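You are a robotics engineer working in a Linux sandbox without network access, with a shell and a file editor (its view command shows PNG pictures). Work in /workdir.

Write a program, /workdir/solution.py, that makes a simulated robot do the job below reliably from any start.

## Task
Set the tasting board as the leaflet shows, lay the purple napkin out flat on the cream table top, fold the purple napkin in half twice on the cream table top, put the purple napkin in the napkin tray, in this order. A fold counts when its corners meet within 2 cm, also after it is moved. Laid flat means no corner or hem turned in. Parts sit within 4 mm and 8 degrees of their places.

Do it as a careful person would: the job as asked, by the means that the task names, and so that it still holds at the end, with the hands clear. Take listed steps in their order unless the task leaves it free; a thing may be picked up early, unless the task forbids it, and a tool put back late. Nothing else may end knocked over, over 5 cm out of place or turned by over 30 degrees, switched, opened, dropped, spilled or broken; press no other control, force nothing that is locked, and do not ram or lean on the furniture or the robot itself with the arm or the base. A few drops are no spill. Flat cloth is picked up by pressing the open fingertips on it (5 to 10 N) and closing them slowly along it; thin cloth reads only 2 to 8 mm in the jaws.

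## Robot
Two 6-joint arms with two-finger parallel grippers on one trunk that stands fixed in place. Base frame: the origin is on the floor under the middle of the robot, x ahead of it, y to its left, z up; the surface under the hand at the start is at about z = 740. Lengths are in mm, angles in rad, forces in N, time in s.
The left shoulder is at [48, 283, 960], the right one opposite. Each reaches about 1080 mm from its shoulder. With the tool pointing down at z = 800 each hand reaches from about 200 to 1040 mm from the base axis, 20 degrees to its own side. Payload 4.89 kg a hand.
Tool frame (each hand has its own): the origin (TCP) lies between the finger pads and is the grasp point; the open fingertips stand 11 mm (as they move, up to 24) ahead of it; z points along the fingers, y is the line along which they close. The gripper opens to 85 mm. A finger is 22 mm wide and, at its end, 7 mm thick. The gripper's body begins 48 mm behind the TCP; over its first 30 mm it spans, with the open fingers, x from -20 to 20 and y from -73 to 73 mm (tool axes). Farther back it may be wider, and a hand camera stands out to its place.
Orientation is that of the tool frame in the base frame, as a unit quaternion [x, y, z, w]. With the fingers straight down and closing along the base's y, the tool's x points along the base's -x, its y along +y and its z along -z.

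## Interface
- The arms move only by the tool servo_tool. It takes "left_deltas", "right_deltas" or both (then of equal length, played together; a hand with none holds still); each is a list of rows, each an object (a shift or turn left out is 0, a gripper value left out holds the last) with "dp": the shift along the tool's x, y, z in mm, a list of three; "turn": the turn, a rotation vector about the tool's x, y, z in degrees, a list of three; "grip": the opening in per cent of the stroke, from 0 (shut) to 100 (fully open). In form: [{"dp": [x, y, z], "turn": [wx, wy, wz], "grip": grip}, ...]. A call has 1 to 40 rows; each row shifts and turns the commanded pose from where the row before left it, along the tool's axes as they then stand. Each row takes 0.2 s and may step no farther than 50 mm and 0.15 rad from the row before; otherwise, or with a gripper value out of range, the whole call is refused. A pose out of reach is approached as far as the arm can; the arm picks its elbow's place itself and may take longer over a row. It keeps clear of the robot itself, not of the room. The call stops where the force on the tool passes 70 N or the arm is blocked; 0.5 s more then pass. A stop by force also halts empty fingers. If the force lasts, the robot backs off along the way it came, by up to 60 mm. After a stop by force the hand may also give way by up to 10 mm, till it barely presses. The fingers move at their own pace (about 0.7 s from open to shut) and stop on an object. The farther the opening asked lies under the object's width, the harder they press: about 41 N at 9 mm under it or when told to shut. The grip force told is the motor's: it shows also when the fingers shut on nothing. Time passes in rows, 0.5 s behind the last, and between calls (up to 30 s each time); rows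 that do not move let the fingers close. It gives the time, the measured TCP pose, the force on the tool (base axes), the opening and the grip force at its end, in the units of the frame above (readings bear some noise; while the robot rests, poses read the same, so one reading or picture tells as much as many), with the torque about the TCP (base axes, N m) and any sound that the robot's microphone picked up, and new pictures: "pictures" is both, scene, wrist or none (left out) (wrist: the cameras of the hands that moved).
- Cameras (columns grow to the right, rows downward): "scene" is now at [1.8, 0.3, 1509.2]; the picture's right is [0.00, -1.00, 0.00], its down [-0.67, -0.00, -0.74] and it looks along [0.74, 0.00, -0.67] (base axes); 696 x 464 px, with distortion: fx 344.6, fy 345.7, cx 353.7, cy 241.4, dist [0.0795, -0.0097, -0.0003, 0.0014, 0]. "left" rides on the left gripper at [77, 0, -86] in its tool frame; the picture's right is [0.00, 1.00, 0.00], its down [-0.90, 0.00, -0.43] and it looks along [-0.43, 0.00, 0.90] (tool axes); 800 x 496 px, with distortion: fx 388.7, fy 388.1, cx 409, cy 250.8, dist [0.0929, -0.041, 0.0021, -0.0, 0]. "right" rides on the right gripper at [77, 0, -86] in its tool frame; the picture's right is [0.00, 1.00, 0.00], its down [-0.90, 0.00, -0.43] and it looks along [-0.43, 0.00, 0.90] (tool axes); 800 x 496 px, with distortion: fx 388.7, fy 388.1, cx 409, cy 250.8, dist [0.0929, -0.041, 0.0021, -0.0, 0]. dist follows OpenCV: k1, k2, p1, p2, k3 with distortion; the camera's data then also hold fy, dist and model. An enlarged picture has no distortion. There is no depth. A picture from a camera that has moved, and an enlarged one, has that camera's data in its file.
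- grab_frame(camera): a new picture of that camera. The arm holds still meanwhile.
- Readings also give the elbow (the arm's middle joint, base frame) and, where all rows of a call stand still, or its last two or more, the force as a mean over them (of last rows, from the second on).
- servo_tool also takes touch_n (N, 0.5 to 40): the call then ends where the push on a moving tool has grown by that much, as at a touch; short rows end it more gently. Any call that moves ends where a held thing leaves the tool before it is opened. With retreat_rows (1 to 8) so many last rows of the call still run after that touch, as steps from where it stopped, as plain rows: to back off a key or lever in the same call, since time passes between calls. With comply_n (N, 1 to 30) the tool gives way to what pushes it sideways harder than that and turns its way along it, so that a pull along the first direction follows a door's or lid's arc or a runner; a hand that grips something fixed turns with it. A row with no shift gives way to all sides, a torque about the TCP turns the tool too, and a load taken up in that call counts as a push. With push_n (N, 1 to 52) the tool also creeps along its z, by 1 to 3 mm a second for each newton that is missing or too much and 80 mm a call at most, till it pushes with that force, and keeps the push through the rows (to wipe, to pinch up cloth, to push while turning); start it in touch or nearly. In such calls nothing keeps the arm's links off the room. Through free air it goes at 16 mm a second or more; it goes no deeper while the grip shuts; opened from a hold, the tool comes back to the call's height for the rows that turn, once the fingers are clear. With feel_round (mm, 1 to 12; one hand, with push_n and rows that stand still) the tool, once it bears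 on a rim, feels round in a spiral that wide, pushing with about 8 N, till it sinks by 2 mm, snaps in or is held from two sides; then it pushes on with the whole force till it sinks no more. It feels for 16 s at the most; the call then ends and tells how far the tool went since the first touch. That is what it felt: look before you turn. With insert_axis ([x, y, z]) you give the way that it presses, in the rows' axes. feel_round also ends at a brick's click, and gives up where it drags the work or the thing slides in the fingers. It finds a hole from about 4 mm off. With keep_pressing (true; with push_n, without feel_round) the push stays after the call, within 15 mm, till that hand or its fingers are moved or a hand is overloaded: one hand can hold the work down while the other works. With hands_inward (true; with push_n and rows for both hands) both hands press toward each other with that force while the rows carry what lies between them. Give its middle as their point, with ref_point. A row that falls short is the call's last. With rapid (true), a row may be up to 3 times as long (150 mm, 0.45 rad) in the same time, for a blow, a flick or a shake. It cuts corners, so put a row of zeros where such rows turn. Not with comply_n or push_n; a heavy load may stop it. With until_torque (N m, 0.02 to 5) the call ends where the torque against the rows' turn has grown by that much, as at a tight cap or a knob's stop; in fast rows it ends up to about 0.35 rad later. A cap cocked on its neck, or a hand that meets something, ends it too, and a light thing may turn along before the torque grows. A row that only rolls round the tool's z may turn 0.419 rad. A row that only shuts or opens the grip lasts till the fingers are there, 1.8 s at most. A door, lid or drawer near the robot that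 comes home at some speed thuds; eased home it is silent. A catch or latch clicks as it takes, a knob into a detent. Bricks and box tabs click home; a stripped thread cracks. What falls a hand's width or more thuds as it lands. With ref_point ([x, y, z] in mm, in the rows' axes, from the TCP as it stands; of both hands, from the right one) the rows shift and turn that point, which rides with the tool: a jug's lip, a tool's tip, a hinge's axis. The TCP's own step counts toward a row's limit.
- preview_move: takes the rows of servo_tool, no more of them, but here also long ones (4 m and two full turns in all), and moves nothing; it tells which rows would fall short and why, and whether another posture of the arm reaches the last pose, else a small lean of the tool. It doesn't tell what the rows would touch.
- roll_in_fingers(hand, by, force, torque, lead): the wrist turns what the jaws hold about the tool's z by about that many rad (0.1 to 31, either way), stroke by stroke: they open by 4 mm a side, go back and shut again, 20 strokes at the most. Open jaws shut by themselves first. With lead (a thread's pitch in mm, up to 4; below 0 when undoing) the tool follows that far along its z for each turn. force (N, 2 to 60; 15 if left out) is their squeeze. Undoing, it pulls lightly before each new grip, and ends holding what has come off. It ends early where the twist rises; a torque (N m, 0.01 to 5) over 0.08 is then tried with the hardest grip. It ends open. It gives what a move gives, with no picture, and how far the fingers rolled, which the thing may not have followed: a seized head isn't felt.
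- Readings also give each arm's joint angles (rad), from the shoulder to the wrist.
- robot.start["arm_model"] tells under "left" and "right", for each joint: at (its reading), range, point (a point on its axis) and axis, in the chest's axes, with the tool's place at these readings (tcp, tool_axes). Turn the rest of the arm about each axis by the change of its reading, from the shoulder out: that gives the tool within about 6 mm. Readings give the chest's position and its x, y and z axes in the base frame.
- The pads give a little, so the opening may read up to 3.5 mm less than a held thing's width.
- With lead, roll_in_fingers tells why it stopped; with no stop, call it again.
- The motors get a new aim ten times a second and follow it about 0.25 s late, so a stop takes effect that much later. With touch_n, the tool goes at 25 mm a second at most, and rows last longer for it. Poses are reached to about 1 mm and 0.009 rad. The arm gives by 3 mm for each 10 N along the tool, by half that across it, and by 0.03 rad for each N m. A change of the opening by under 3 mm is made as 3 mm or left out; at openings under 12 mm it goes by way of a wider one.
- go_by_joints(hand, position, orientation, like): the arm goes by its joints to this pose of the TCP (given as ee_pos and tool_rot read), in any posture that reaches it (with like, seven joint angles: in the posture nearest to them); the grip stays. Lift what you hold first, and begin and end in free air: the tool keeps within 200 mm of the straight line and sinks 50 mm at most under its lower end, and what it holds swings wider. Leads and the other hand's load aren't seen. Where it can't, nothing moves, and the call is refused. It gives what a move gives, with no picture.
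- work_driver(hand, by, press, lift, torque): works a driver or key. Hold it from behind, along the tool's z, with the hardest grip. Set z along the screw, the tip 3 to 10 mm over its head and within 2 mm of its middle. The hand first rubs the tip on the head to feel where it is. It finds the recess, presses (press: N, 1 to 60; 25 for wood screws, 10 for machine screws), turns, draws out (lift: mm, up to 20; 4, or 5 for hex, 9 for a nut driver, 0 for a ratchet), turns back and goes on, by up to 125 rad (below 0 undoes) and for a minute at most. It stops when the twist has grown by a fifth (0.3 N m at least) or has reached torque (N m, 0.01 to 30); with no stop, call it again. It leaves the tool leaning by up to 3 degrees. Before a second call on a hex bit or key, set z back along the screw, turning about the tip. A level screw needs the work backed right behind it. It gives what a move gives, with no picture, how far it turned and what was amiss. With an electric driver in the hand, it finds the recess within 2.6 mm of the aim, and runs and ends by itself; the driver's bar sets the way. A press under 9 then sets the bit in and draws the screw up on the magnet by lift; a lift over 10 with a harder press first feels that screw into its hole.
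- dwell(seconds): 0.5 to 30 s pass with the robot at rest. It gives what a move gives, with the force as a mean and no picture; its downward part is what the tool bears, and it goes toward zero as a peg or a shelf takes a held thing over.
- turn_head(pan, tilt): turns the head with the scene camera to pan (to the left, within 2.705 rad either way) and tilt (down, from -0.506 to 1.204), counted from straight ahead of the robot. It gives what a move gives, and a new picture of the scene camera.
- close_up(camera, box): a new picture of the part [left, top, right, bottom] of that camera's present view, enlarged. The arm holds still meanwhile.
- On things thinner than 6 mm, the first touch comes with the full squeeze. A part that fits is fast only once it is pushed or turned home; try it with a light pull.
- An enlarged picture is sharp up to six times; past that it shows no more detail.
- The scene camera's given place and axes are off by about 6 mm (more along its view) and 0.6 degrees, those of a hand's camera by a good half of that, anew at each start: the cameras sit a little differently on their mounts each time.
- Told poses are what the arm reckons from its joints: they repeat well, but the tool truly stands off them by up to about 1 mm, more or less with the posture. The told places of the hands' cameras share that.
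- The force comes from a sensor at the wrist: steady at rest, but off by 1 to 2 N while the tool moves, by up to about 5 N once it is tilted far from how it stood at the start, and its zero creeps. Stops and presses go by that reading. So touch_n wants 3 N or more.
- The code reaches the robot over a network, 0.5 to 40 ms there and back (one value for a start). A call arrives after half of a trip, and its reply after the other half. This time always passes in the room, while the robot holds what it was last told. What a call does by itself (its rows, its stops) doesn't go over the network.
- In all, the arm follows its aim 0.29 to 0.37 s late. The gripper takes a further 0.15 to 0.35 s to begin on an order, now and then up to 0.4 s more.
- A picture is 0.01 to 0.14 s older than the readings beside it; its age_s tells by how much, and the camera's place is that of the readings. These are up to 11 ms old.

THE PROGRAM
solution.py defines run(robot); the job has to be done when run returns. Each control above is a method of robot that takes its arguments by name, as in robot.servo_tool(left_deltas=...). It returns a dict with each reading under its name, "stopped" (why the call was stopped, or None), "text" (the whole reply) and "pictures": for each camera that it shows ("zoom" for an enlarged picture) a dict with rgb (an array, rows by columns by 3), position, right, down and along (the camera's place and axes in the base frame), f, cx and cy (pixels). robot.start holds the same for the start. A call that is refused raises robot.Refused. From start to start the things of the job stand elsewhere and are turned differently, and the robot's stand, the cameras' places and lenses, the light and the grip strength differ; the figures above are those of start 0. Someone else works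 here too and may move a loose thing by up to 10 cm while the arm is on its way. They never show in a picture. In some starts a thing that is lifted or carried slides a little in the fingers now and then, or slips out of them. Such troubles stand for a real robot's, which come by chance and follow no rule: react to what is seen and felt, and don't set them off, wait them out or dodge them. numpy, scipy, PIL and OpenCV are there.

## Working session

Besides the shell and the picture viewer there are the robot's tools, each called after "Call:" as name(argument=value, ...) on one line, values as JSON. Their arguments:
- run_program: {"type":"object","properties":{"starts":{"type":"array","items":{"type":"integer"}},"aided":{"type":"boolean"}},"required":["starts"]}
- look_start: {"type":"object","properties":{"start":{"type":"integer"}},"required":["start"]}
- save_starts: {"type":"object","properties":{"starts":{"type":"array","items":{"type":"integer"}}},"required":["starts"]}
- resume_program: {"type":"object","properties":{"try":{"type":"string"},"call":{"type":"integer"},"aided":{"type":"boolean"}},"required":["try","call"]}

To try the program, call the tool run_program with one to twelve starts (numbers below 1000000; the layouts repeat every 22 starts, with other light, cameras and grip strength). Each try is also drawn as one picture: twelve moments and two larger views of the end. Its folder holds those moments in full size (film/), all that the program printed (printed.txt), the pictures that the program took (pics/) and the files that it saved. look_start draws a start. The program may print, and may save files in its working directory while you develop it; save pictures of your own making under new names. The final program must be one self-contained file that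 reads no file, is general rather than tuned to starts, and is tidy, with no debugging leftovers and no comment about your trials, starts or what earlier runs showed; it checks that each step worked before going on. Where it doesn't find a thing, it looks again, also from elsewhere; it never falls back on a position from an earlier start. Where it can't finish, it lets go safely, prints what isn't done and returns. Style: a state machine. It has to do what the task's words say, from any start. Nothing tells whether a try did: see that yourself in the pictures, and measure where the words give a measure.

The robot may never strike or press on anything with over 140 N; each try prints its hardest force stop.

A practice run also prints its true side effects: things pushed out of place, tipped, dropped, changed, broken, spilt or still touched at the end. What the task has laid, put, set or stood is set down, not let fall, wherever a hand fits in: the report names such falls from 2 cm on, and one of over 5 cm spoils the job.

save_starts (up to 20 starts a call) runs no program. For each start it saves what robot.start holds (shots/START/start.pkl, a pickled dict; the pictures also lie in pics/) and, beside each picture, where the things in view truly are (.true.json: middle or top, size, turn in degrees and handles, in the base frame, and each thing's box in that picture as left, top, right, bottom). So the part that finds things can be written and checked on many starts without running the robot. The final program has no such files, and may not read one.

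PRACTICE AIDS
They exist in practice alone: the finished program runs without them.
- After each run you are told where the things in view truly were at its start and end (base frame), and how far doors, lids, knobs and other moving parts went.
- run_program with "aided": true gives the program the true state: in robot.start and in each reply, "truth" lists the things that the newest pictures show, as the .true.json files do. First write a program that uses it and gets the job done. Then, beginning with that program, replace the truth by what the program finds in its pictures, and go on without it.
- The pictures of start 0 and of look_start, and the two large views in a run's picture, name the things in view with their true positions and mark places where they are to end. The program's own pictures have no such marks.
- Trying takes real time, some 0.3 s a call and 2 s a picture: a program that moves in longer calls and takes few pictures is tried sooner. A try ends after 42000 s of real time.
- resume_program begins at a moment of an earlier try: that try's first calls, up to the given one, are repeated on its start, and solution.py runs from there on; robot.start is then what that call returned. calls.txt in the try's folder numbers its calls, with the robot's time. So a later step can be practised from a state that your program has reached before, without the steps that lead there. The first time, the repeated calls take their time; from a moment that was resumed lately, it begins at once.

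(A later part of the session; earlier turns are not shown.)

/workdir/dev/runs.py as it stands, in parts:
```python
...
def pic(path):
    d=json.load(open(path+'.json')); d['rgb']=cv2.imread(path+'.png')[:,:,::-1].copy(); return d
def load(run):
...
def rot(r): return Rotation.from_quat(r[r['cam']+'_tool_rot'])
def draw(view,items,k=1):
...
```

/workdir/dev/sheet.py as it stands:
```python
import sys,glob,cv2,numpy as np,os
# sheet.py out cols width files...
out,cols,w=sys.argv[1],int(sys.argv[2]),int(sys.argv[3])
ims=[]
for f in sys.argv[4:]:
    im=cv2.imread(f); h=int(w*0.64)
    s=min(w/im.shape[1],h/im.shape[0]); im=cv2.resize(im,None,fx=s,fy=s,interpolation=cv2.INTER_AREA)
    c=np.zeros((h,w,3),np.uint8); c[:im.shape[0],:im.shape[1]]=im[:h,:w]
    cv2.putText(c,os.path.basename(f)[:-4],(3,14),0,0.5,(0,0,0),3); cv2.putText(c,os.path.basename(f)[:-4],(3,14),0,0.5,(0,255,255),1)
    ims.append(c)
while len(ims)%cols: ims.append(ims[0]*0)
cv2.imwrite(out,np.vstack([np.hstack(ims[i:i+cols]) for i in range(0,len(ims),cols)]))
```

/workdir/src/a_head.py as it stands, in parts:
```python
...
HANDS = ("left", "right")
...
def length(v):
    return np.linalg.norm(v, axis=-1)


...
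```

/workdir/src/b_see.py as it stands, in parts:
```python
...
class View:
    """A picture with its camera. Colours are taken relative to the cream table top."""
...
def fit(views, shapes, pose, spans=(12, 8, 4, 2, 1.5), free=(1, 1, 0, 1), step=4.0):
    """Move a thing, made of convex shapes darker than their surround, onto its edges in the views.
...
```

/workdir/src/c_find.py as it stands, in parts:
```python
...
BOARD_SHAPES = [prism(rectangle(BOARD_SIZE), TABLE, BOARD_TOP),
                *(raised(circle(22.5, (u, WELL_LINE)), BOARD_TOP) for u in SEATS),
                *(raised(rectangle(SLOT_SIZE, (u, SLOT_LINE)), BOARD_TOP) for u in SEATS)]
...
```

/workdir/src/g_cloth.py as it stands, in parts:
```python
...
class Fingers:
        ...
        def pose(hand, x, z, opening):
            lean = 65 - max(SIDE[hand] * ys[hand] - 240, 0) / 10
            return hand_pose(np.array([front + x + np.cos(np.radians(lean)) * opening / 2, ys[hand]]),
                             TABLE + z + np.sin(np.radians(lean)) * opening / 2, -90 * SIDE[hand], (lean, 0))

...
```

```bash
cd /workdir; for s in 70 31 94 191 41; do echo "=== $s"; cat runs/023_start$s/printed.txt | tail -3; grep -vE "^ #|^strip|^SIGN|^signscore|^mount|^trayscore|^holder|^margins|next_on" runs/023_start$s/log.txt | sed -E 's/Fit\(pose=array\(//; s/\), support=np.float64\(([0-9.]{4})[0-9]*\), count=np.int64\(([0-9]+)\)\)/ \1 \2/; s/  +/ /g; s/STATE /\n/' | tr '\n' '|' | sed 's/||/\n/g' | cut -c1-260 | grep -v "^set_sign" | head -34; done
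```

```text
=== 70
16 9 20 4 0
Stopped: not found: board
Not done: set the tasting board; lay the napkin flat; fold the napkin twice; put the napkin in the tray
VAR {'open': 16, 'push': 9, 'inset': 20, 'sweep': 4, 'lead': 0}
survey|boardscore 1.3265034|board [1002.1, -289.8, 272.4] 0.94 1854|cupscore green 0.47244057|cup [ 650.2, -433.6, 0. ]), support=np.float64(1.0), count=np.int64(100))|cupscore blue 0.45795462|cup [ 656.5, -322.7, 0. ]), support=np.float64(1.0), count=np.int64
read_leaflet|leaflet (['red', 'green', 'blue', 'yellow'], ['red', 'green', 'blue', 'yellow'])
clear_place|cupscore green 0.60635144|cup [ 652.7, -434. , 0. ]), support=np.float64(1.0), count=np.int64(48))
survey|boardscore 1.3159157|board [1002.3, -289.7, 272.4] 0.95 1836|cupscore green 0.4688439|cup [ 617.2, -507.8, 0. ]), support=np.float64(1.0), count=np.int64(48))|cupscore blue 0.4595384|cup [ 656.4, -322.6, 0. ] 0.98 114|cupscore yellow 0.6759659|cup [ 772
clear_place|cupscore green 0.6260517|cup [ 617.5, -508.7, 0. ]), support=np.float64(1.0), count=np.int64(48))
survey|boardscore 1.3218987|board [1002.2, -290.1, 272.4] 0.94 1836|cupscore green 0.48131388|cup [ 617. , -507.3, 0. ]), support=np.float64(1.0), count=np.int64(48))|cupscore blue 0.49061626|cup [ 656.5, -322.8, 0. ]), support=np.float64(1.0), count=np.int64(
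clear_place|cupscore green 0.5946327|cup [ 617.7, -508.1, 0. ]), support=np.float64(1.0), count=np.int64(48))
survey|boardscore 1.3155184|board [1002.3, -290.3, 272.2] 0.95 1804|cupscore green 0.5309683|cup [ 617. , -506.8, 0. ]), support=np.float64(1.0), count=np.int64(48))|cupscore blue 0.48192737|cup [ 656.5, -322.9, 0. ]), support=np.float64(1.0), count=np.int64(1
clear_place|cupscore green 0.5685472|cup [ 617.7, -507.8, 0. ]), support=np.float64(1.0), count=np.int64(48))
clear_place|cupscore red 0.3772724|cup [ 716.4, -537.5, 0. ]), support=np.float64(1.0), count=np.int64(48))
clear_place
fetch_board|carry Hold(hand='right', web=0.0, tilt=10) 84.0 [1002.3 -290.3 272.2] [ 642. -600. 270.]|board [1003.1, -289.7, 271.7] 0.97 444|board [ 642.2, -599.1, 270. ] 0.86 506
set_cup|cupscore red 0.38425857|cup [ 799.4, -535.8, 0. ]), support=np.float64(1.0), count=np.int64(48))|board [ 640.7, -600.1, 270.2] 0.80 275|CUP short 8.2
set_cup|cupscore green 0.5962102|cup [ 764.5, -620.1, 0. ]), support=np.float64(1.0), count=np.int64(48))
survey|boardscore 0.9138986|board [ 640.6, -598.4, 270. ] 0.88 764|cupscore green 0.57774556|cup [ 762.6, -619.1, 0. ] 0.96 96|cupscore blue 0.47069064|cup [ 656.2, -322.6, 0. ] 0.95 114|cupscore yellow 0.6596922|cup [ 772.3, -451.1, 0. ] 0.94 192
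set_cup|cupscore green 0.6078914|cup [ 764.6, -619.9, 0. ]), support=np.float64(1.0), count=np.int64(48))|board [ 641.4, -599.1, 270.1] 0.80 288|CUP short 0.6
set_cup|cupscore blue 0.4856145|cup [ 658.7, -323.8, 0. ]), support=np.float64(1.0), count=np.int64(48))
survey|boardscore 0.7252226|board [ 640.5, -598.3, 270.1] 0.87 765|cupscore blue 0.4618202|cup [ 656.3, -322.4, 0. ]), support=np.float64(1.0), count=np.int64(114))|cupscore yellow 0.67420053|cup [ 771.8, -450.4, 0. ] 0.88 192
set_cup|cupscore blue 0.56347656|cup [ 658.3, -323.6, 0. ]), support=np.float64(1.0), count=np.int64(48))
survey|boardscore 0.73139983|board [ 640.5, -598.1, 270. ] 0.88 764|cupscore blue 0.48850664|cup [ 656.4, -322.3, 0. ]), support=np.float64(1.0), count=np.int64(115))|cupscore yellow 0.6686755|cup [ 771.8, -450.1, 0. ] 0.87 192
set_cup|cupscore blue 0.5785194|cup [ 658.3, -323.4, 0. ]), support=np.float64(1.0), count=np.int64(48))|board [ 641.9, -599.1, 270.1] 0.87 237|CUP short 0.5
set_cup|cupscore yellow 0.76624477|cup [ 772.6, -450.3, 0. ] 0.60 48|board [ 642.3, -598. , 270.1] 0.78 160|CUP short 8.9
check_board|boardscore 0.3853607|boardscore 0.39694354|boardscore 0.3823887|END 1809.12|
=== 31
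16 9 20 4 0
Stopped: not found: board
Not done: set the tasting board; lay the napkin flat; fold the napkin twice; put the napkin in the tray
VAR {'open': 16, 'push': 9, 'inset': 20, 'sweep': 4, 'lead': 0}
survey|boardscore 1.1586739|board [1013.3, -36.3, 292.9] 0.93 2619|cupscore green 0.7088442|cup [ 817.5, -494.4, 0. ]), support=np.float64(1.0), count=np.int64(178))|cupscore blue 0.47999948|cup [ 744.9, -107.3, 0. ]), support=np.float64(1.0), count=np.int64(2
read_leaflet|leaflet (['red', 'green', 'blue', 'yellow'], ['red', 'green', 'blue', 'yellow'])
clear_place
fetch_board|carry Hold(hand='right', web=0.0, tilt=30) 84.0 [1013.3 -36.3 292.9] [ 642. -504. 270.]|board [1014. , -37. , 293.4] 0.75 506|board [ 642.1, -504.9, 269.7] 0.85 495
set_cup|cupscore red 0.5644156|cup [ 670. , -294.1, 0. ]), support=np.float64(1.0), count=np.int64(48))|board [ 642.3, -504.6, 269.7] 0.86 260|CUP short 1.6
set_cup|cupscore green 0.5916467|cup [ 817.6, -491.9, 0. ]), support=np.float64(1.0), count=np.int64(48))
survey|boardscore 0.89157087|board [ 641.6, -504.9, 269.8] 0.83 890|cupscore green 0.7232926|cup [ 817.5, -495. , 0. ]), support=np.float64(1.0), count=np.int64(176))|cupscore blue 0.48289743|cup [ 745.1, -107.1, 0. ]), support=np.float64(1.0), count=np.int64(
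set_cup|cupscore green 0.64079404|cup [ 817.6, -492.4, 0. ]), support=np.float64(1.0), count=np.int64(48))
survey|boardscore 0.86850834|board [ 641.7, -505. , 269.8] 0.85 893|cupscore green 0.69954824|cup [ 817.2, -494.6, 0. ]), support=np.float64(1.0), count=np.int64(176))|cupscore blue 0.51076585|cup [ 744.9, -107.6, 0. ]), support=np.float64(1.0), count=np.int64
set_cup|cupscore green 0.6507287|cup [ 817.8, -492.4, 0. ]), support=np.float64(1.0), count=np.int64(48))|board [ 642.4, -504.2, 269.8] 0.87 273|CUP short 0.3
set_cup|cupscore blue 0.6705041|cup [ 745.5, -106.9, 0. ]), support=np.float64(1.0), count=np.int64(48))
survey|boardscore 0.6853744|board [ 641.3, -504.9, 269.7] 0.80 913|cupscore blue 0.481492|cup [ 744.2, -107.5, 0. ]), support=np.float64(1.0), count=np.int64(272))|cupscore yellow 0.63378865|cup [ 635.6, -205.1, 0. ] 0.96 144
set_cup|cupscore blue 0.67033505|cup [ 744.6, -107. , 0. ]), support=np.float64(1.0), count=np.int64(48))|board [ 642. , -504. , 269.8] 0.88 229|CUP short -0.6
set_cup|cupscore yellow 0.6856596|cup [ 634.7, -205.6, 0. ] 0.95 48|board [ 642.2, -504. , 269.8] 0.80 159|CUP short 0.2
check_board|boardscore 0.3227784|boardscore 0.33685732|boardscore 0.34365383|END 1616.27|
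=== 94
16 9 20 4 0
Stopped: not found: board
Not done: set the tasting board; lay the napkin flat; fold the napkin twice; put the napkin in the tray
VAR {'open': 16, 'push': 9, 'inset': 20, 'sweep': 4, 'lead': 0}
survey|boardscore 1.3304644|board [986.5, 9.9, 107.1] 0.89 2753|cupscore green 0.6294456|cup [ 934.7, -287.5, 0. ] 0.96 163|cupscore blue 0.55769265|cup [ 784.1, -483. , 0. ] 0.95 184|cupscore yellow 0.6926698|cup [ 672.5, -397.1, 0. ] 0.96 146|cupscore red 0.
read_leaflet|leaflet (['red', 'green', 'blue', 'yellow'], ['red', 'green', 'blue', 'yellow'])
clear_place|cupscore yellow 0.75082636|cup [ 673.8, -394.7, 0. ] 0.95 48
clear_place
fetch_board|carry None 84.0 [986.5 9.9 107.1] [ 642. -504. 90.]
slide_board|slide (Hold(hand='left', web=75.0, tilt=-20), array([986.5, 9.9, 107.1]), array([966.5, 9.9, 107.1]))|board [986.5, 10.8, 107.9] 0.77 506|board [966.8, 11.3, 107.6] 0.85 445
fetch_board|carry Hold(hand='right', web=0.0, tilt=-30) 84.0 [966.8 11.3 107.6] [ 642. -504. 90.]|board [968.1, 10.9, 107.4] 0.91 504|board [ 641.2, -506.2, 89.7] 0.87 502
lost
survey|boardscore 1.2661875|board [ 639.9, -506.8, 89.5] 0.89 904|cupscore green 0.61945355|cup [ 934.5, -287.5, 0. ] 0.97 156|cupscore blue 0.56770676|cup [ 783.8, -482.9, 0. ] 0.95 181|cupscore yellow 0.6284229|cup [ 716.7, -212.5, 0. ] 0.88 240|cupscore red
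set_cup|cupscore red 0.4556979|cup [ 648.1, -274.9, 0. ]), support=np.float64(1.0), count=np.int64(48))|board [ 640.2, -505.1, 89.8] 0.75 302|CUP short 0.7
set_cup|cupscore green 0.606389|cup [ 934.1, -287.5, 0. ] 0.95 48|board [ 640.6, -506.8, 89.7] 0.72 321|CUP short 10.7
set_cup|cupscore blue 0.53902495|cup [ 784.8, -480.5, 0. ]), support=np.float64(1.0), count=np.int64(48))|board [ 640.4, -506.2, 89.5] 0.82 263|CUP short 0.2
set_cup|cupscore yellow 0.7448167|cup [ 714.7, -212.1, 0. ] 0.62 48|board [ 640.2, -506. , 89.5] 0.89 183|CUP short 8.0
check_board|boardscore 0.44597137|boardscore 0.39266297|boardscore 0.36724597|END 1195.56|
=== 191
0 9 20 4 0
Stopped: not found: blue sign
Not done: set the tasting board; lay the napkin flat; fold the napkin twice; put the napkin in the tray
VAR {'open': 0, 'push': 9, 'inset': 20, 'sweep': 4, 'lead': 0}
survey|boardscore 1.1877993|board [1044.2, 36.9, 64.6] 0.88 2554|cupscore green 0.46752742|cup [808.2, -24.7, 0. ] 0.97 192|cupscore blue 0.42702544|cup [692.1, -32.9, 0. ] 0.96 155|cupscore yellow 0.58761173|cup [ 622.9, -150.1, 0. ] 0.97 122|cupscore red 0.3
read_leaflet|leaflet (['red', 'green', 'blue', 'yellow'], ['red', 'green', 'blue', 'yellow'])
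clear_place
fetch_board|carry None 84.0 [1044.2 36.9 64.6] [ 642. -400. 90.]
slide_board|slide (Hold(hand='right', web=-141.0, tilt=-30), array([1044.2, 36.9, 64.6]), array([904.2, 56.9, 74.6]))|board [1043.9, 36.5, 64.6] 0.81 413|board [919.1, 53. , 70.1] 0.90 443
survey|boardscore 1.3271486|board [918.6, 54.2, 70.2] 0.92 2700|cupscore green 0.46343192|cup [807.7, -24.2, 0. ] 0.93 198|cupscore blue 0.40844414|cup [692. , -31.5, 0. ]), support=np.float64(1.0), count=np.int64(153))|cupscore yellow 0.59266174|cup [ 622.8, 
=== 41
16 9 28 4 0
Stopped: could not bring the board within reach
Not done: set the tasting board; lay the napkin flat; fold the napkin twice; put the napkin in the tray
VAR {'open': 16, 'push': 9, 'inset': 28, 'sweep': 4, 'lead': 0}
survey|boardscore 1.2069185|board [1008.7, 85. , 79.3] 0.56 2582|cupscore green 0.5192939|cup [ 646.5, -344.7, 0. ]), support=np.float64(1.0), count=np.int64(108))|cupscore blue 0.4070735|cup [ 723.8, -166.2, 0. ] 0.93 258|cupscore yellow 0.63221204|cup [ 687.
read_leaflet|leaflet (['red', 'green', 'blue', 'yellow'], ['red', 'green', 'blue', 'yellow'])
clear_place|cupscore yellow 0.7717661|cup [ 689.2, -476.4, 0. ] 0.97 48
clear_place
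fetch_board|carry None 84.0 [1008.7 85. 79.3] [ 742. -508. 90.]
slide_board|slide (Hold(hand='left', web=0.0, tilt=-30), array([1008.7, 85. , 79.3]), array([928.7, 25. , 79.3]))|board [1014.1, 86.9, 76.7] 0.29 506
survey|boardscore 1.2011461|board [1008.6, 84.8, 79.3] 0.55 2597|cupscore green 0.55456233|cup [ 646.7, -344.5, 0. ] 0.98 108|cupscore blue 0.4119408|cup [ 723.9, -166.3, 0. ] 0.90 260|cupscore yellow 0.6992369|cup [ 632.9, -476.4, 0. ] 0.95 48|cupscore red 0.
clear_place
fetch_board|carry None 84.0 [1008.6 84.8 79.3] [ 742. -508. 90.]
slide_board|slide (Hold(hand='left', web=0.0, tilt=-30), array([1008.6, 84.8, 79.3]), array([928.6, 24.8, 79.3]))|board [1014.1, 87. , 76.7] 0.29 506
survey|boardscore 1.1865649|board [1008.9, 85.1, 79.2] 0.56 2598|cupscore green 0.5186038|cup [ 646.5, -344.3, 0. ]), support=np.float64(1.0), count=np.int64(110))|cupscore blue 0.41305882|cup [ 723.7, -166.3, 0. ] 0.92 260|cupscore yellow 0.7179658|cup [ 633.
clear_place
fetch_board|carry None 84.0 [1008.9 85.1 79.2] [ 742. -508. 90.]
slide_board|slide (Hold(hand='left', web=0.0, tilt=-30), array([1008.9, 85.1, 79.2]), array([928.9, 25.1, 79.2]))|board [1014.2, 87.1, 76.7] 0.29 506
survey|boardscore 1.1929386|board [1009. , 85.1, 79.1] 0.56 2586|cupscore green 0.4973336|cup [ 646.5, -344.2, 0. ] 0.98 110|cupscore blue 0.40739465|cup [ 723.7, -166.6, 0. ] 0.91 256|cupscore yellow 0.7219705|cup [ 633.4, -475.1, 0. ] 0.85 48|cupscore red 0.
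clear_place
fetch_board|carry None 84.0 [1009. 85.1 79.1] [ 742. -508. 90.]
slide_board|slide (Hold(hand='left', web=0.0, tilt=-30), array([1009. , 85.1, 79.1]), array([929. , 25.1, 79.1]))|board [1014. , 87.4, 76.7] 0.29 506
survey|boardscore 1.1855422|board [1009.1, 84.8, 79.1] 0.56 2577|cupscore green 0.5149101|cup [ 646.9, -344.6, 0. ] 0.99 109|cupscore blue 0.4143666|cup [ 723.9, -166.7, 0. ] 0.91 258|cupscore yellow 0.7160593|cup [ 633.4, -475.2, 0. ] 0.89 48|cupscore red 0.4
clear_place
fetch_board|carry None 84.0 [1009.1 84.8 79.1] [ 742. -508. 90.]
slide_board|slide (Hold(hand='left', web=0.0, tilt=-30), array([1009.1, 84.8, 79.1]), array([929.1, 24.8, 79.1]))|board [1013.8, 87.4, 76.7] 0.29 506
survey|boardscore 1.2014507|board [1008.8, 85.3, 79.3] 0.56 2600|cupscore green 0.5211566|cup [ 646.6, -344.3, 0. ]), support=np.float64(1.0), count=np.int64(110))|cupscore blue 0.41790327|cup [ 723.8, -166.3, 0. ] 0.91 258|cupscore yellow 0.72052443|cup [ 633
clear_place
fetch_board|carry None 84.0 [1008.8 85.3 79.3] [ 742. -508. 90.]
slide_board|slide (Hold(hand='left', web=0.0, tilt=-30), array([1008.8, 85.3, 79.3]), array([928.8, 25.3, 79.3]))|board [1013.9, 86.7, 76.7] 0.29 504
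survey|boardscore 1.190554|board [1008.7, 84.9, 79.3] 0.55 2578|cupscore green 0.5012779|cup [ 646.6, -344.2, 0. ] 0.99 110|cupscore blue 0.40874335|cup [ 723.9, -166.4, 0. ] 0.91 258|cupscore yellow 0.7026646|cup [ 633.1, -475.9, 0. ] 0.93 48|cupscore red 0.4
clear_place
fetch_board|carry None 84.0 [1008.7 84.9 79.3] [ 742. -508. 90.]
slide_board|slide (Hold(hand='left', web=0.0, tilt=-30), array([1008.7, 84.9, 79.3]), array([928.7, 24.9, 79.3]))|board [1013.8, 87. , 76.7] 0.30 506
survey|boardscore 1.1983122|board [1009.3, 85.1, 79.2] 0.56 2594|cupscore green 0.52405864|cup [ 646.6, -344.1, 0. ] 0.99 108|cupscore blue 0.40876785|cup [ 723.9, -166.2, 0. ] 0.91 256|cupscore yellow 0.6908843|cup [ 633.5, -475.7, 0. ] 0.95 48|cupscore red 0
clear_place
fetch_board|carry None 84.0 [1009.3 85.1 79.2] [ 742. -508. 90.]
```

```bash
cd /workdir; for s in 70 31; do grep -B5 "STATE survey" runs/023_start$s/log.txt | grep -E "^ #" | cut -c1-170 | tail -12; done; grep -B8 -A3 "STATE lost" runs/023_start94/log.txt | cut -c1-200; grep -A14 "STATE slide_board" runs/023_start191/log.txt | cut -c1-200
```

```text
 #250 t445.2 w1157 r[764.5, -620.6, 775.4] F[0.1, 0.4, -0.4] w66.0 g0 
 #251 t446.5 w1160 r[764.6, -620.4, 811.0] F[0.4, 0.1, -1.0] w66.0 g0 
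 #284 t506.5 w1288 r[658.4, -323.3, 805.7] F[0.2, 0.4, 0.2] w66.5 g0 
 #285 t508.4 w1292 r[658.3, -323.9, 776.1] F[0.0, 0.0, -0.1] w66.5 g0 touch_n 
 #286 t514.0 w1305 r[658.3, -323.9, 776.2] F[-0.1, 0.2, -0.1] w46.7 g6 
 #287 t515.3 w1309 r[658.3, -323.9, 776.2] F[0.2, 0.3, 0.0] w66.0 g0 
 #288 t516.6 w1311 r[658.9, -324.3, 811.6] F[-0.1, 0.5, -0.9] w66.0 g0 
 #309 t551.9 w1396 r[658.2, -323.2, 805.7] F[0.1, 0.5, 0.2] w66.0 g0 
 #310 t553.8 w1399 r[658.2, -324.1, 776.6] F[-0.1, 0.8, -0.3] w66.0 g0 touch_n 
 #311 t555.1 w1402 r[658.2, -324.1, 776.6] F[-0.4, 0.7, -0.1] w46.7 g6 
 #312 t556.6 w1406 r[658.2, -324.1, 776.6] F[-0.3, 0.8, -0.3] w66.0 g0 
 #313 t557.9 w1408 r[658.3, -324.1, 811.5] F[0.1, 0.2, -0.7] w66.0 g0 
 #181 t304.3 w912 r[817.7, -492.2, 776.0] F[0.0, -0.4, -0.7] w65.9 g0 
 #182 t305.6 w915 r[817.5, -492.0, 810.4] F[0.4, -0.1, -1.0] w65.9 g0 
 #203 t343.7 w996 r[817.5, -492.2, 806.2] F[0.3, -0.4, 0.0] w65.9 g0 
 #204 t345.6 w999 r[818.0, -492.2, 776.5] F[0.5, -0.7, -0.7] w65.9 g0 touch_n 
 #205 t351.3 w1011 r[818.0, -492.2, 776.5] F[0.2, -0.6, -0.7] w46.8 g6 
 #206 t352.8 w1014 r[818.0, -492.2, 776.5] F[0.4, -0.3, -0.6] w65.9 g0 
 #207 t354.1 w1016 r[817.7, -492.1, 811.0] F[0.1, -0.2, -1.1] w65.9 g0 
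 #240 t413.1 w1159 r[746.2, -107.0, 805.6] F[0.0, -0.4, -0.3] w66.3 g0 
 #241 t415.1 w1162 r[745.3, -106.7, 775.9] F[0.0, -0.5, -0.5] w66.3 g0 touch_n 
 #242 t420.8 w1174 r[745.3, -106.7, 775.9] F[0.2, -0.5, -0.2] w46.8 g6 
 #243 t422.1 w1177 r[745.3, -106.7, 775.9] F[0.4, -0.4, -0.4] w65.9 g0 
 #244 t423.4 w1179 r[745.3, -106.7, 811.4] F[0.3, -0.2, -1.4] w65.9 g0 
 #91 t180.6 w486 r[806.6, -172.0, 894.1] F[0.2, -0.7, 0.9] w85.0 g0 
 #92 t181.5 w489 r[806.6, -172.1, 894.5] F[0.0, -0.8, 0.9] w85.0 g0 pictures 
holder Fit(pose=array([ 811. , -265. , -102.5]), support=np.float64(0.8246753246753247), count=np.int64(154))
signscore blue 0.86
 #93 t185.1 w494 r[830.0, -175.8, 839.4] F[-0.2, -0.3, 0.6] w24.2 g0 
 #94 t187.7 w499 r[830.8, -175.9, 790.4] F[0.2, -0.2, 0.7] w24.2 g0 touch_n 
 #95 t189.2 w502 r[832.0, -175.8, 790.4] F[0.6, -0.1, 0.9] w4.7 g33 
 #96 t190.5 w505 r[830.0, -175.8, 803.4] F[0.3, -0.5, 0.6] w5.1 g0 
STATE lost
 #97 t192.0 w508 r[830.0, -175.8, 803.4] F[0.3, -0.5, 0.3] w49.5 g0 
 #98 t193.2 w511 r[830.6, -176.0, 843.6] F[-0.1, -0.5, 0.1] w49.5 g0 
STATE survey
STATE slide_board
slide (Hold(hand='right', web=-141.0, tilt=-30), array([1044.2,   36.9,   64.6]), array([904.2,  56.9,  74.6]))
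 #23 t38.0 w103 r[953.1, -99.2, 889.2] F[-0.2, 0.0, -0.4] w85.3 g0 
 #24 t38.8 w107 r[953.0, -99.4, 889.5] F[-0.6, 0.1, 0.1] w85.3 g0 pictures 
board Fit(pose=array([1043.9,   36.5,   64.6]), support=np.float64(0.8184019370460048), count=np.int64(413))
 #25 t40.5 w114 r[987.7, -92.3, 805.1] F[-1.6, 0.3, -0.7] w50.4 g0 
 #26 t42.2 w117 r[987.6, -93.6, 779.2] F[-1.6, 0.5, -0.6] w50.4 g0 touch_n 
 #27 t44.2 w122 r[987.6, -93.5, 779.2] F[-3.2, 0.4, -0.3] w16.9 g41 
 #28 t46.8 w130 r[871.2, -80.1, 779.2] F[1.0, 0.2, -0.8] w17.9 g41 
 #29 t48.2 w134 r[871.3, -80.5, 780.1] F[-0.9, 1.0, -0.9] w50.4 g0 
 #30 t49.2 w136 r[871.3, -80.7, 804.9] F[-0.9, 0.4, -0.9] w50.4 g0 
 #31 t51.6 w141 r[783.2, 57.8, 933.6] F[0.5, 0.0, -0.2] w85.3 g0 
 #32 t52.4 w144 r[783.5, 57.6, 933.6] F[0.1, -0.3, -0.3] w85.3 g0 pictures 
board Fit(pose=array([919.1,  53. ,  70.1]), support=np.float64(0.9029345372460497), count=np.int64(443))
STATE survey
```

```bash
cd /workdir/dev; cat > t1.py <<'E'
from runs import *
R=load('023_start191'); last={}
for r in R:
    for t in r.get('truth',[]):
        if t['name'] in('sign holder','tasting board') and 'centre' in t:
            k=(t['centre'],t['yaw'])
            if last.get(t['name'])!=k: print(r['n'],t['name'],k); last[t['name']]=k
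print([ (t['centre'],t['yaw'],t['tilt']) for t in R[-1]['truth'] if t['name']=='name sign'])
print([(r['n'],r['file'][-9:]) for r in R][10:30])
E
python3 t1.py; grep -E "signscore|^holder" ../runs/023_start191/log.txt | cut -c1-120; cd ..; python3 dev/sheet.py pics/a.png 2 800 runs/023_start191/pics/029_right.png runs/023_start191/pics/0[34]?_right.png runs/023_start41/pics/0[45]?_left.png | head -1; ls runs/023_start191/pics/0[34]?_right.png runs/023_start41/pics/0[45]?_left.png
```

```text
0 tasting board ([1045.0, 36.0, 751.0], 64.0)
0 sign holder ([879.0, -218.0, 748.0], -98.0)
32 tasting board ([919.0, 54.0, 751.0], 70.0)
32 sign holder ([845.0, -216.0, 748.0], -83.0)
[([849.0, -245.0, 778.0], -83.0, 0), ([856.0, -305.0, 778.0], -83.0, 0), ([830.0, -127.0, 778.0], -83.0, 10), ([842.0, -186.0, 778.0], -83.0, 0)]
[(18, '023_right'), (20, '026_scene'), (21, '/027_zoom'), (22, '/028_zoom'), (24, '031_right'), (32, '041_right'), (35, '/045_left'), (37, '/047_left'), (39, '/050_left'), (41, '/053_left'), (44, '057_right'), (46, '059_right'), (48, '062_right'), (50, '064_right'), (53, '/068_left'), (55, '/070_left'), (57, '/073_left'), (59, '/075_left'), (62, '079_right'), (64, '082_right')]
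holder Fit(pose=array([ 878.8, -219.2,  -98.3]), support=np.float64(0.8365508365508365), count=np.int64(777))
signscore green 0.88
signscore blue 0.7
signscore yellow 0.78
signscore red 0.74
holder Fit(pose=array([ 845.8, -216.7,  -83. ]), support=np.float64(0.9107358262967431), count=np.int64(829))
signscore green 0.74
signscore blue -0.5
signscore yellow 0.47
signscore red 0.61
holder Fit(pose=array([ 846.6, -216.4,  -83. ]), support=np.float64(0.9356270810210877), count=np.int64(901))
signscore green 0.53
signscore blue -0.5
signscore yellow 0.37
signscore red 0.42
holder Fit(pose=array([ 845.7, -216.6,  -82.8]), support=np.float64(0.9094890510948905), count=np.int64(685))
signscore green 0.65
signscore blue -0.5
signscore yellow 0.66
signscore red 0.58
runs/023_start191/pics/031_right.png
runs/023_start191/pics/041_right.png
runs/023_start41/pics/044_left.png
runs/023_start41/pics/047_left.png
runs/023_start41/pics/050_left.png
runs/023_start41/pics/052_left.png
runs/023_start41/pics/055_left.png[ WARN:0@0.007] global loadsave.cpp:275 findDecoder imread_('runs/023_start191/pics/029_right.png'): can't open/read file: check file path/integrity
Traceback (most recent call last):
  File "/workdir/dev/sheet.py", line 7, in <module>
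    s=min(w/im.shape[1],h/im.shape[0]); im=cv2.resize(im,None,fx=s,fy=s,interpolation=cv2.INTER_AREA)
            ^^^^^^^^
AttributeError: 'NoneType' object has no attribute 'shape'
```

View /workdir/pics/a.png

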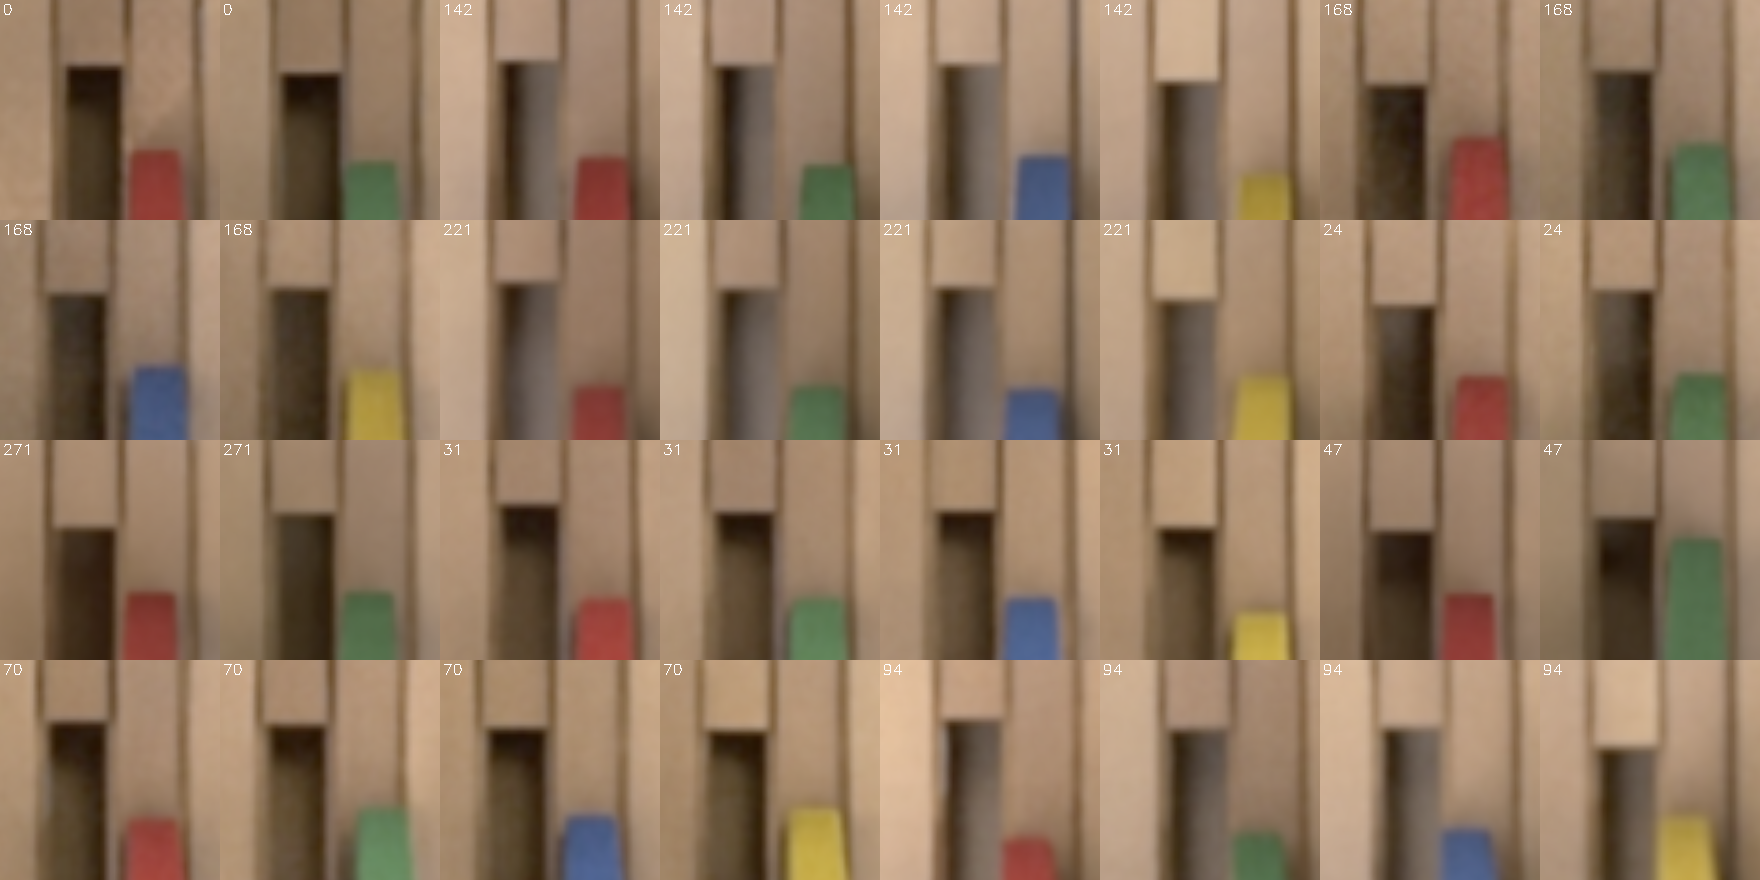

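```bash
cd /workdir; python3 dev/sheet.py pics/b.png 2 800 runs/023_start191/pics/031_right.png runs/023_start191/pics/057_right.png runs/023_start41/pics/044_left.png runs/023_start41/pics/008_left.png; ls runs/023_start41/pics/*.png | head -22 | xargs -n1 basename | tr '\n' ' '
```

```text
000_left.png 000_right.png 000_scene.png 003_left.png 006_left.png 008_left.png 011_left.png 015_right.png 017_right.png 020_right.png 022_right.png 025_scene.png 026_zoom.png 027_zoom.png 029_right.png 044_left.png 047_left.png 050_left.png 052_left.png 055_left.png 059_right.png 061_right.png 
```

View /workdir/pics/b.png

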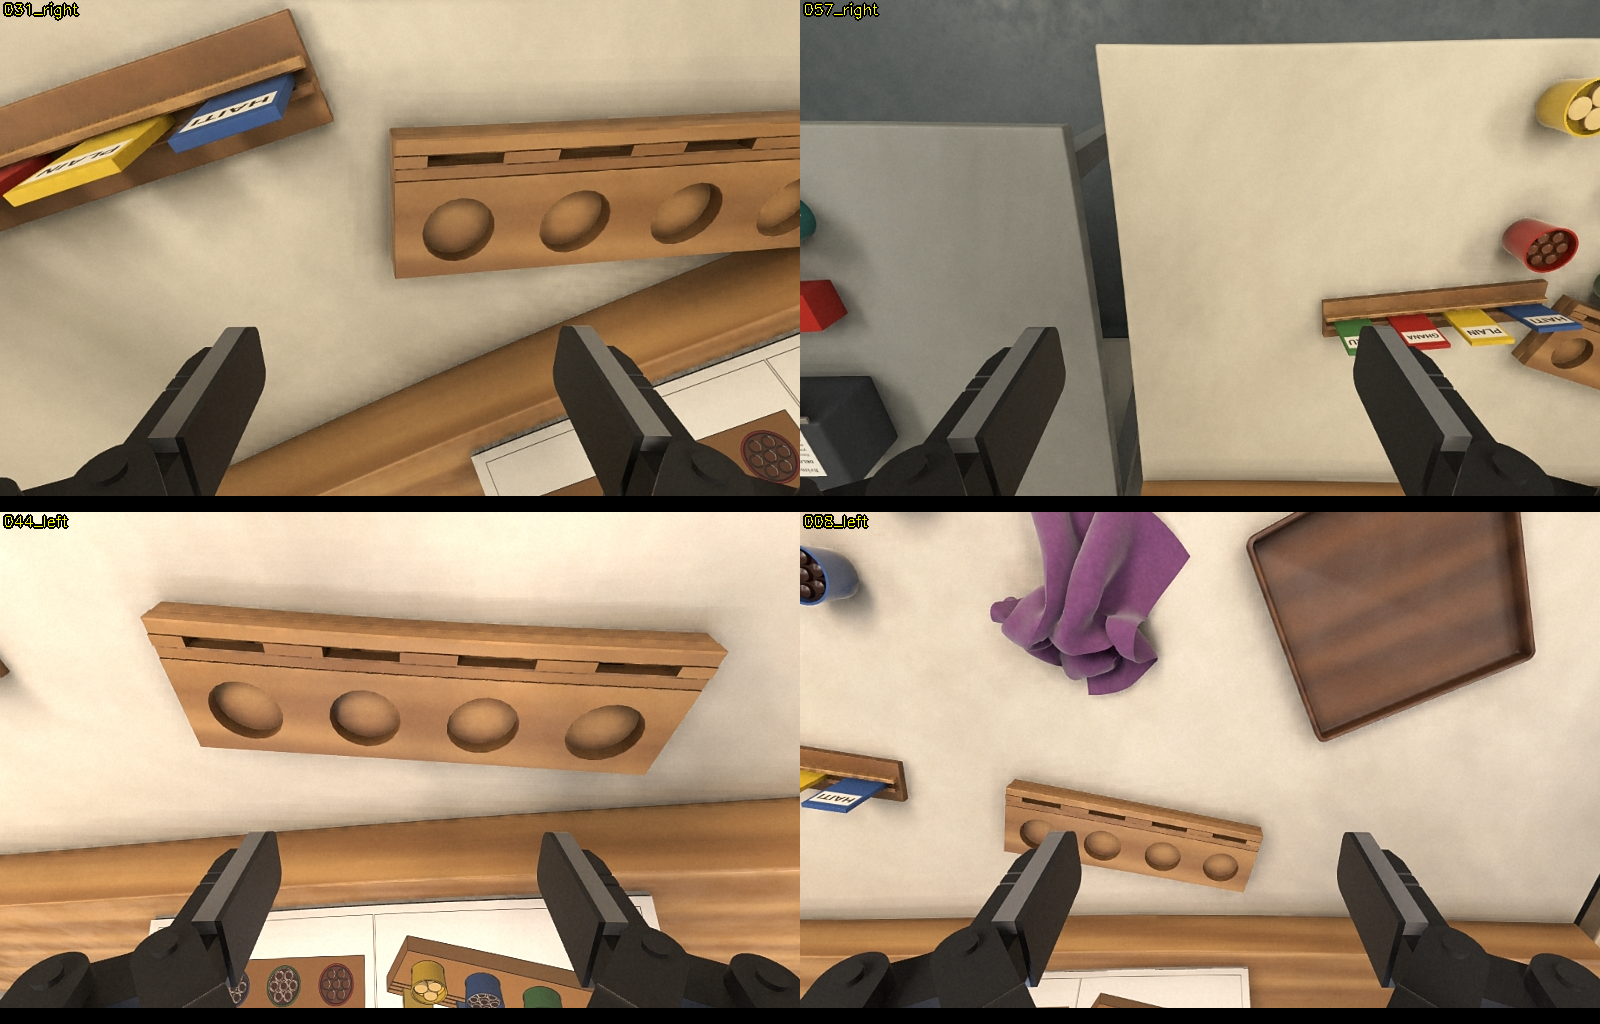

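```bash
cd /workdir/dev; grep mount ../runs/023_start41/log.txt | head -4; grep -h mount ../runs/023_*/log.txt | sort | uniq | head -60 | tr '\n' ' '; cat > t1.py <<'E'
from runs import *
R=load('023_start41'); r=[r for r in R if r['file'].endswith('044_left')][0]
print([t for t in r['truth'] if 'board' in t['name']])
ims=[]
for m in (np.zeros(3),):
    v=View(pic(r['file']),rot(r).apply(m))
    for p in ([1013,81,77],[1008.7,85,79.3]):
        f=fit([v],BOARD_SHAPES,np.array(p,float)); print(f); 
        f2=fit([v],BOARD_SHAPES,np.array(p,float),free=(1,1,1,1)); print(f2)
    ims.append(draw(v,[(BOARD_SHAPES,f.pose)],2))
cv2.imwrite('/workdir/pics/a.png',ims[0])
E
python3 t1.py
```

```text
mount left [ 5.9 -0.1 -5.6]
mount right [-2.  -2.6 -1.2]
mount left [ 5.9  0.1 -5.6]
mount right [-2.  -2.8 -1. ]
mount left [ 3.   1.3 -4.5] mount left [ 4.4 -2.4  0.6] mount left [ 5.3  0.7 -0.6] mount left [ 5.5  0.7 -1. ] mount left [ 5.5  0.8 -1. ] mount left [ 5.6  0.9 -1. ] mount left [ 5.7 -0.1 -5.7] mount left [ 5.8  0.  -5.6] mount left [ 5.8 -0.1 -5.6] mount left [ 5.9  0.  -5.5] mount left [ 5.9  0.1 -5.6] mount left [ 5.9 -0.1 -5.5] mount left [ 5.9 -0.1 -5.6] mount left [-0.1  1.4  5.6] mount left [-0.1  1.5  5.2] mount left [-0.2  2.2 -1.4] mount left [-0.2  2.3 -1.3] mount left [-0.3  1.9 -1.4] mount left [-0.3  2.  -1.5] mount left [-1.5  2.2 -5.2] mount left [-1.5  2.4 -4.9] mount left [-1.7  2.2 -5.2] mount left [-1.7  2.3 -5. ] mount left [-1.7  2.4  0.3] mount left [-1.7  2.4  0.4] mount left [-1.8  2.4  0.3] mount left [-1.8  2.4  0.4] mount left [-1.8  2.5  0.4] mount left [-1.9  2.6  0.2] mount left [-2.   2.3  0.4] mount left [-3.4  0.1  0.8] mount left [-3.4 -0.1  0.8] mount left [-3.4 -0.2  0.8] mount left [-3.5 -0.1  0.7] mount left [-6.2 -0.7  5.7] mount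 left [0.1 1.3 5.3] mount left [0.1 1.4 5.4] mount left [1.1 1.6 0.2] mount left [1.1 1.8 0.3] mount left [1.2 1.6 0.4] mount left [1.2 1.8 0.3] mount left [1.7 2.9 8.8] mount right [ 0.  -2.1 -2.1] mount right [ 0.1 -1.8 -2.1] mount right [ 0.2 -1.7 -2.3] mount right [ 0.2 -1.8 -2. ] mount right [ 0.2 -1.8 -2.1] mount right [ 1.  -1.2 -5.6] mount right [ 1.4  0.  -2.1] mount right [ 1.5  2.1 -2.8] mount right [ 1.7  1.9 -3.1] mount right [ 1.7  2.1 -3. ] mount right [ 1.8  2.6 -0.9] mount right [ 1.9  2.4 -1.1] mount right [ 1.9  2.4 -1.2] mount right [ 1.9  2.4 -2.9] mount right [ 1.9  2.7 -0.9] mount right [ 3.5  2.8 -2.2] mount right [ 3.6  2.8 -2.2] mount right [ 3.6  2.9 -2.1] [{'name': 'tasting board', 'centre': [1013.0, 81.0, 751.0], 'size': [300.0, 90.0, 22.0], 'yaw': 77.0, 'tilt': 0, 'foot_top_z': [740.0, 762.0]}]
Fit(pose=array([1018.1,   80.3,   76.7]), support=np.float64(0.22727272727272727), count=np.int64(506))
Fit(pose=array([1026. ,   76.2,   76.7,  -14.7]), support=np.float64(0.9880952380952381), count=np.int64(504))
Fit(pose=array([1015.7,   82.9,   78.4]), support=np.float64(0.20553359683794467), count=np.int64(506))
Fit(pose=array([1026. ,   76.2,   76.7,  -14.7]), support=np.float64(0.9880952380952381), count=np.int64(504))
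```

```bash
cd /workdir/dev; cat ../runs/023_start41/pics/044_left.json | tr -d '\n ' | cut -c1-700; echo; cat ../runs/023_start41/pics/029_right.json | tr -d '\n '| cut -c1-700; echo; cat > t1.py <<'E'
from runs import *
for run in ('023_start41','023_start0','023_start24','023_start221'):
  R=load(run); seen=0
  for r in R:
    if r['cam'] not in HANDS or r['n']>60: continue
    T=[t for t in r['truth'] if 'board' in t['name'] and 'centre' in t]
    if not T: continue
    t=T[0]; v=View(pic(r['file'])); p=np.array([*t['centre'][:2],t['yaw']],float)
    f=fit([v],BOARD_SHAPES,p,(20,12,8,4,2,1.5),free=(1,1,1,1))
    if f.count<250 or f.support<.8: continue
    d=np.r_[f.pose[:2]-p[:2],f.pose[3]]; ray=np.r_[p[:2],762]-v.origin
    print(run,r['n'],r['cam'],'dist %.0f'%length(ray),'err cam axes',v.axes@d,'ray',v.axes@ray,'%.2f'%f.support)
E
python3 t1.py
```

```text
{"position":[885.7,104.9,941.5],"right":[0.1934,0.9797,-0.0529],"down":[0.707,-0.1017,0.6999],"along":[0.6802,-0.1727,-0.7123],"f":388.7,"cx":409.0,"cy":250.8,"fy":388.1,"dist":[0.0929,-0.041,0.0021,-0.0,0],"model":"radial","age_s":0.046}

{"position":[610.3,-476.0,981.8],"right":[-0.0018,1.0,0.0004],"down":[0.9035,0.0015,0.4286],"along":[0.4286,0.0011,-0.9035],"f":388.7,"cx":409.0,"cy":250.8,"fy":388.1,"dist":[0.0929,-0.041,0.0021,-0.0,0],"model":"radial","age_s":0.037}

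023_start41 5 left dist 576 err cam axes [-6.2 -1.  22.6] ray [-318.9  116.8  464.6] 0.90
023_start41 7 left dist 476 err cam axes [-3.4 -0.8 20.9] ray [-88.5  98.8 457.4] 0.96
023_start41 9 left dist 557 err cam axes [-3.2  0.7 23. ] ray [ -8.  219.5 511.6] 0.91
023_start41 16 right dist 540 err cam axes [ 5.1 -2.   0.3] ray [251.5  99.8 467.3] 0.89
023_start41 18 right dist 591 err cam axes [ 5.9 -0.6  3.3] ray [171.2 216.2 523.3] 0.85
023_start41 36 left dist 221 err cam axes [-1.4 -0.6 20.1] ray [ 10.7 -33.2 218.6] 0.99
023_start41 38 left dist 685 err cam axes [-7.8 -0.3 23.2] ray [-390.6  223.8  515.9] 0.94
023_start41 40 left dist 577 err cam axes [-5.8 -1.  22.3] ray [-317.8  120.7  465.8] 0.91
023_start41 42 left dist 475 err cam axes [-3.5 -0.5 21.7] ray [-88.1 100.  456.1] 0.94
023_start41 44 left dist 556 err cam axes [-3.   0.6 23.5] ray [-11.5 217.8 510.9] 0.92
023_start41 51 right dist 539 err cam axes [ 5.4 -2.   0.3] ray [252.9  95.8 465.8] 0.89
023_start41 53 right dist 592 err cam axes [ 5.6 -0.5  3.1] ray [170.9 218.8 522.8] 0.92
023_start41 56 left dist 222 err cam axes [-1.3 -0.6 20.1] ray [ 11.5 -33.3 219.2] 0.99
023_start41 60 left dist 576 err cam axes [-6.1 -0.8 22.3] ray [-319.3  117.2  464.5] 0.90
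023_start0 0 left dist 544 err cam axes [-5.8  6.7  1. ] ray [-149.2  163.9  497.2] 0.88
023_start0 3 left dist 662 err cam axes [-10.4   6.5   3.6] ray [-386.8  181.   505.3] 0.96
023_start0 5 left dist 558 err cam axes [-7.9  4.7  1.8] ray [-317.8   71.9  453.3] 0.92
023_start0 7 left dist 456 err cam axes [-4.7  5.5  0.9] ray [-89.8  52.5 443.8] 0.88
023_start0 9 left dist 530 err cam axes [-4.   7.5  1.2] ray [ -6.4 172.  500.7] 0.87
023_start0 16 right dist 516 err cam axes [ 4.  -3.1 11.8] ray [252.4  53.  446.9] 0.87
023_start0 18 right dist 558 err cam axes [ 3.4 -1.7 12.4] ray [172.7 170.2 502. ] 0.84
023_start0 36 left dist 249 err cam axes [-3.7  5.1 -2.3] ray [  1.5  16.  248.1] 0.88
023_start0 44 left dist 327 err cam axes [-4.   5.3 -1.6] ray [  0.6  68.3 319.4] 0.91
023_start0 47 right dist 246 err cam axes [ 0.3 -2.7  8.6] ray [-15.   -8.6 245.3] 0.89
023_start0 57 right dist 290 err cam axes [ 0.  -2.6  8. ] ray [  0.2 -50.1 285.4] 0.92
023_start24 5 left dist 599 err cam axes [-1.8 -4.5 -4.3] ray [-305.6  152.4  491.7] 0.91
023_start24 7 left dist 506 err cam axes [-1.5 -3.  -1.2] ray [-75.3 136.9 481.7] 0.92
023_start24 9 left dist 593 err cam axes [-1.4 -0.9 -0.4] ray [  5.5 251.2 537.3] 0.86
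023_start24 16 right dist 569 err cam axes [ 0.2 -0.6  8.2] ray [263.8 136.7 485.6] 0.90
023_start24 18 right dist 623 err cam axes [ 0.5  1.9 11.6] ray [183.2 248.5 541.2] 0.88
023_start24 24 left dist 241 err cam axes [ 1.1 -5.  -3.8] ray [ 14.9 -24.3 238.8] 0.90
023_start24 32 left dist 326 err cam axes [ 0.1 -3.7 -2.2] ray [ 11.8  43.8 322.9] 0.91
023_start24 35 right dist 248 err cam axes [-1.4 -0.3  5.8] ray [ -9.8  -6.4 247.4] 0.90
023_start24 45 right dist 291 err cam axes [-1.  -1.2  4.9] ray [  0.3 -49.2 286.8] 0.95
023_start221 0 left dist 668 err cam axes [-3.1 -1.2 10.9] ray [-150.6  274.3  590. ] 0.87
023_start221 0 right dist 652 err cam axes [-3.5  3.4  5. ] ray [274.5 231.3 544.5] 0.83
023_start221 5 left dist 652 err cam axes [-4.3 -2.   8.5] ray [-421.   131.   480.7] 0.95
023_start221 7 left dist 523 err cam axes [-3.2 -2.7  6.8] ray [-187.9  117.3  474.1] 0.94
023_start221 9 left dist 587 err cam axes [-2.7 -1.4 11. ] ray [-113.2  230.7  527.6] 0.87
023_start221 14 right dist 627 err cam axes [0.8 3.8 9.2] ray [379.1 130.  482.6] 0.92
023_start221 16 right dist 511 err cam axes [-2.1  3.4  6.9] ray [147.5 115.  475.8] 0.87
023_start221 18 right dist 581 err cam axes [-2.8  5.6  9.1] ray [ 68.9 228.4 529.6] 0.90
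023_start221 24 right dist 216 err cam axes [-3.5  2.8  5.8] ray [-18.2 -55.7 207.7] 0.96
023_start221 32 right dist 326 err cam axes [-3.4  3.2  5.5] ray [ -1.5  60.3 320.8] 1.00
023_start221 34 right dist 228 err cam axes [-3.4  2.6  5.4] ray [-14.9 -37.5 224.6] 0.98
023_start221 44 right dist 290 err cam axes [-3.8  2.2  4.3] ray [ -0.9 -50.4 285.4] 0.93
```

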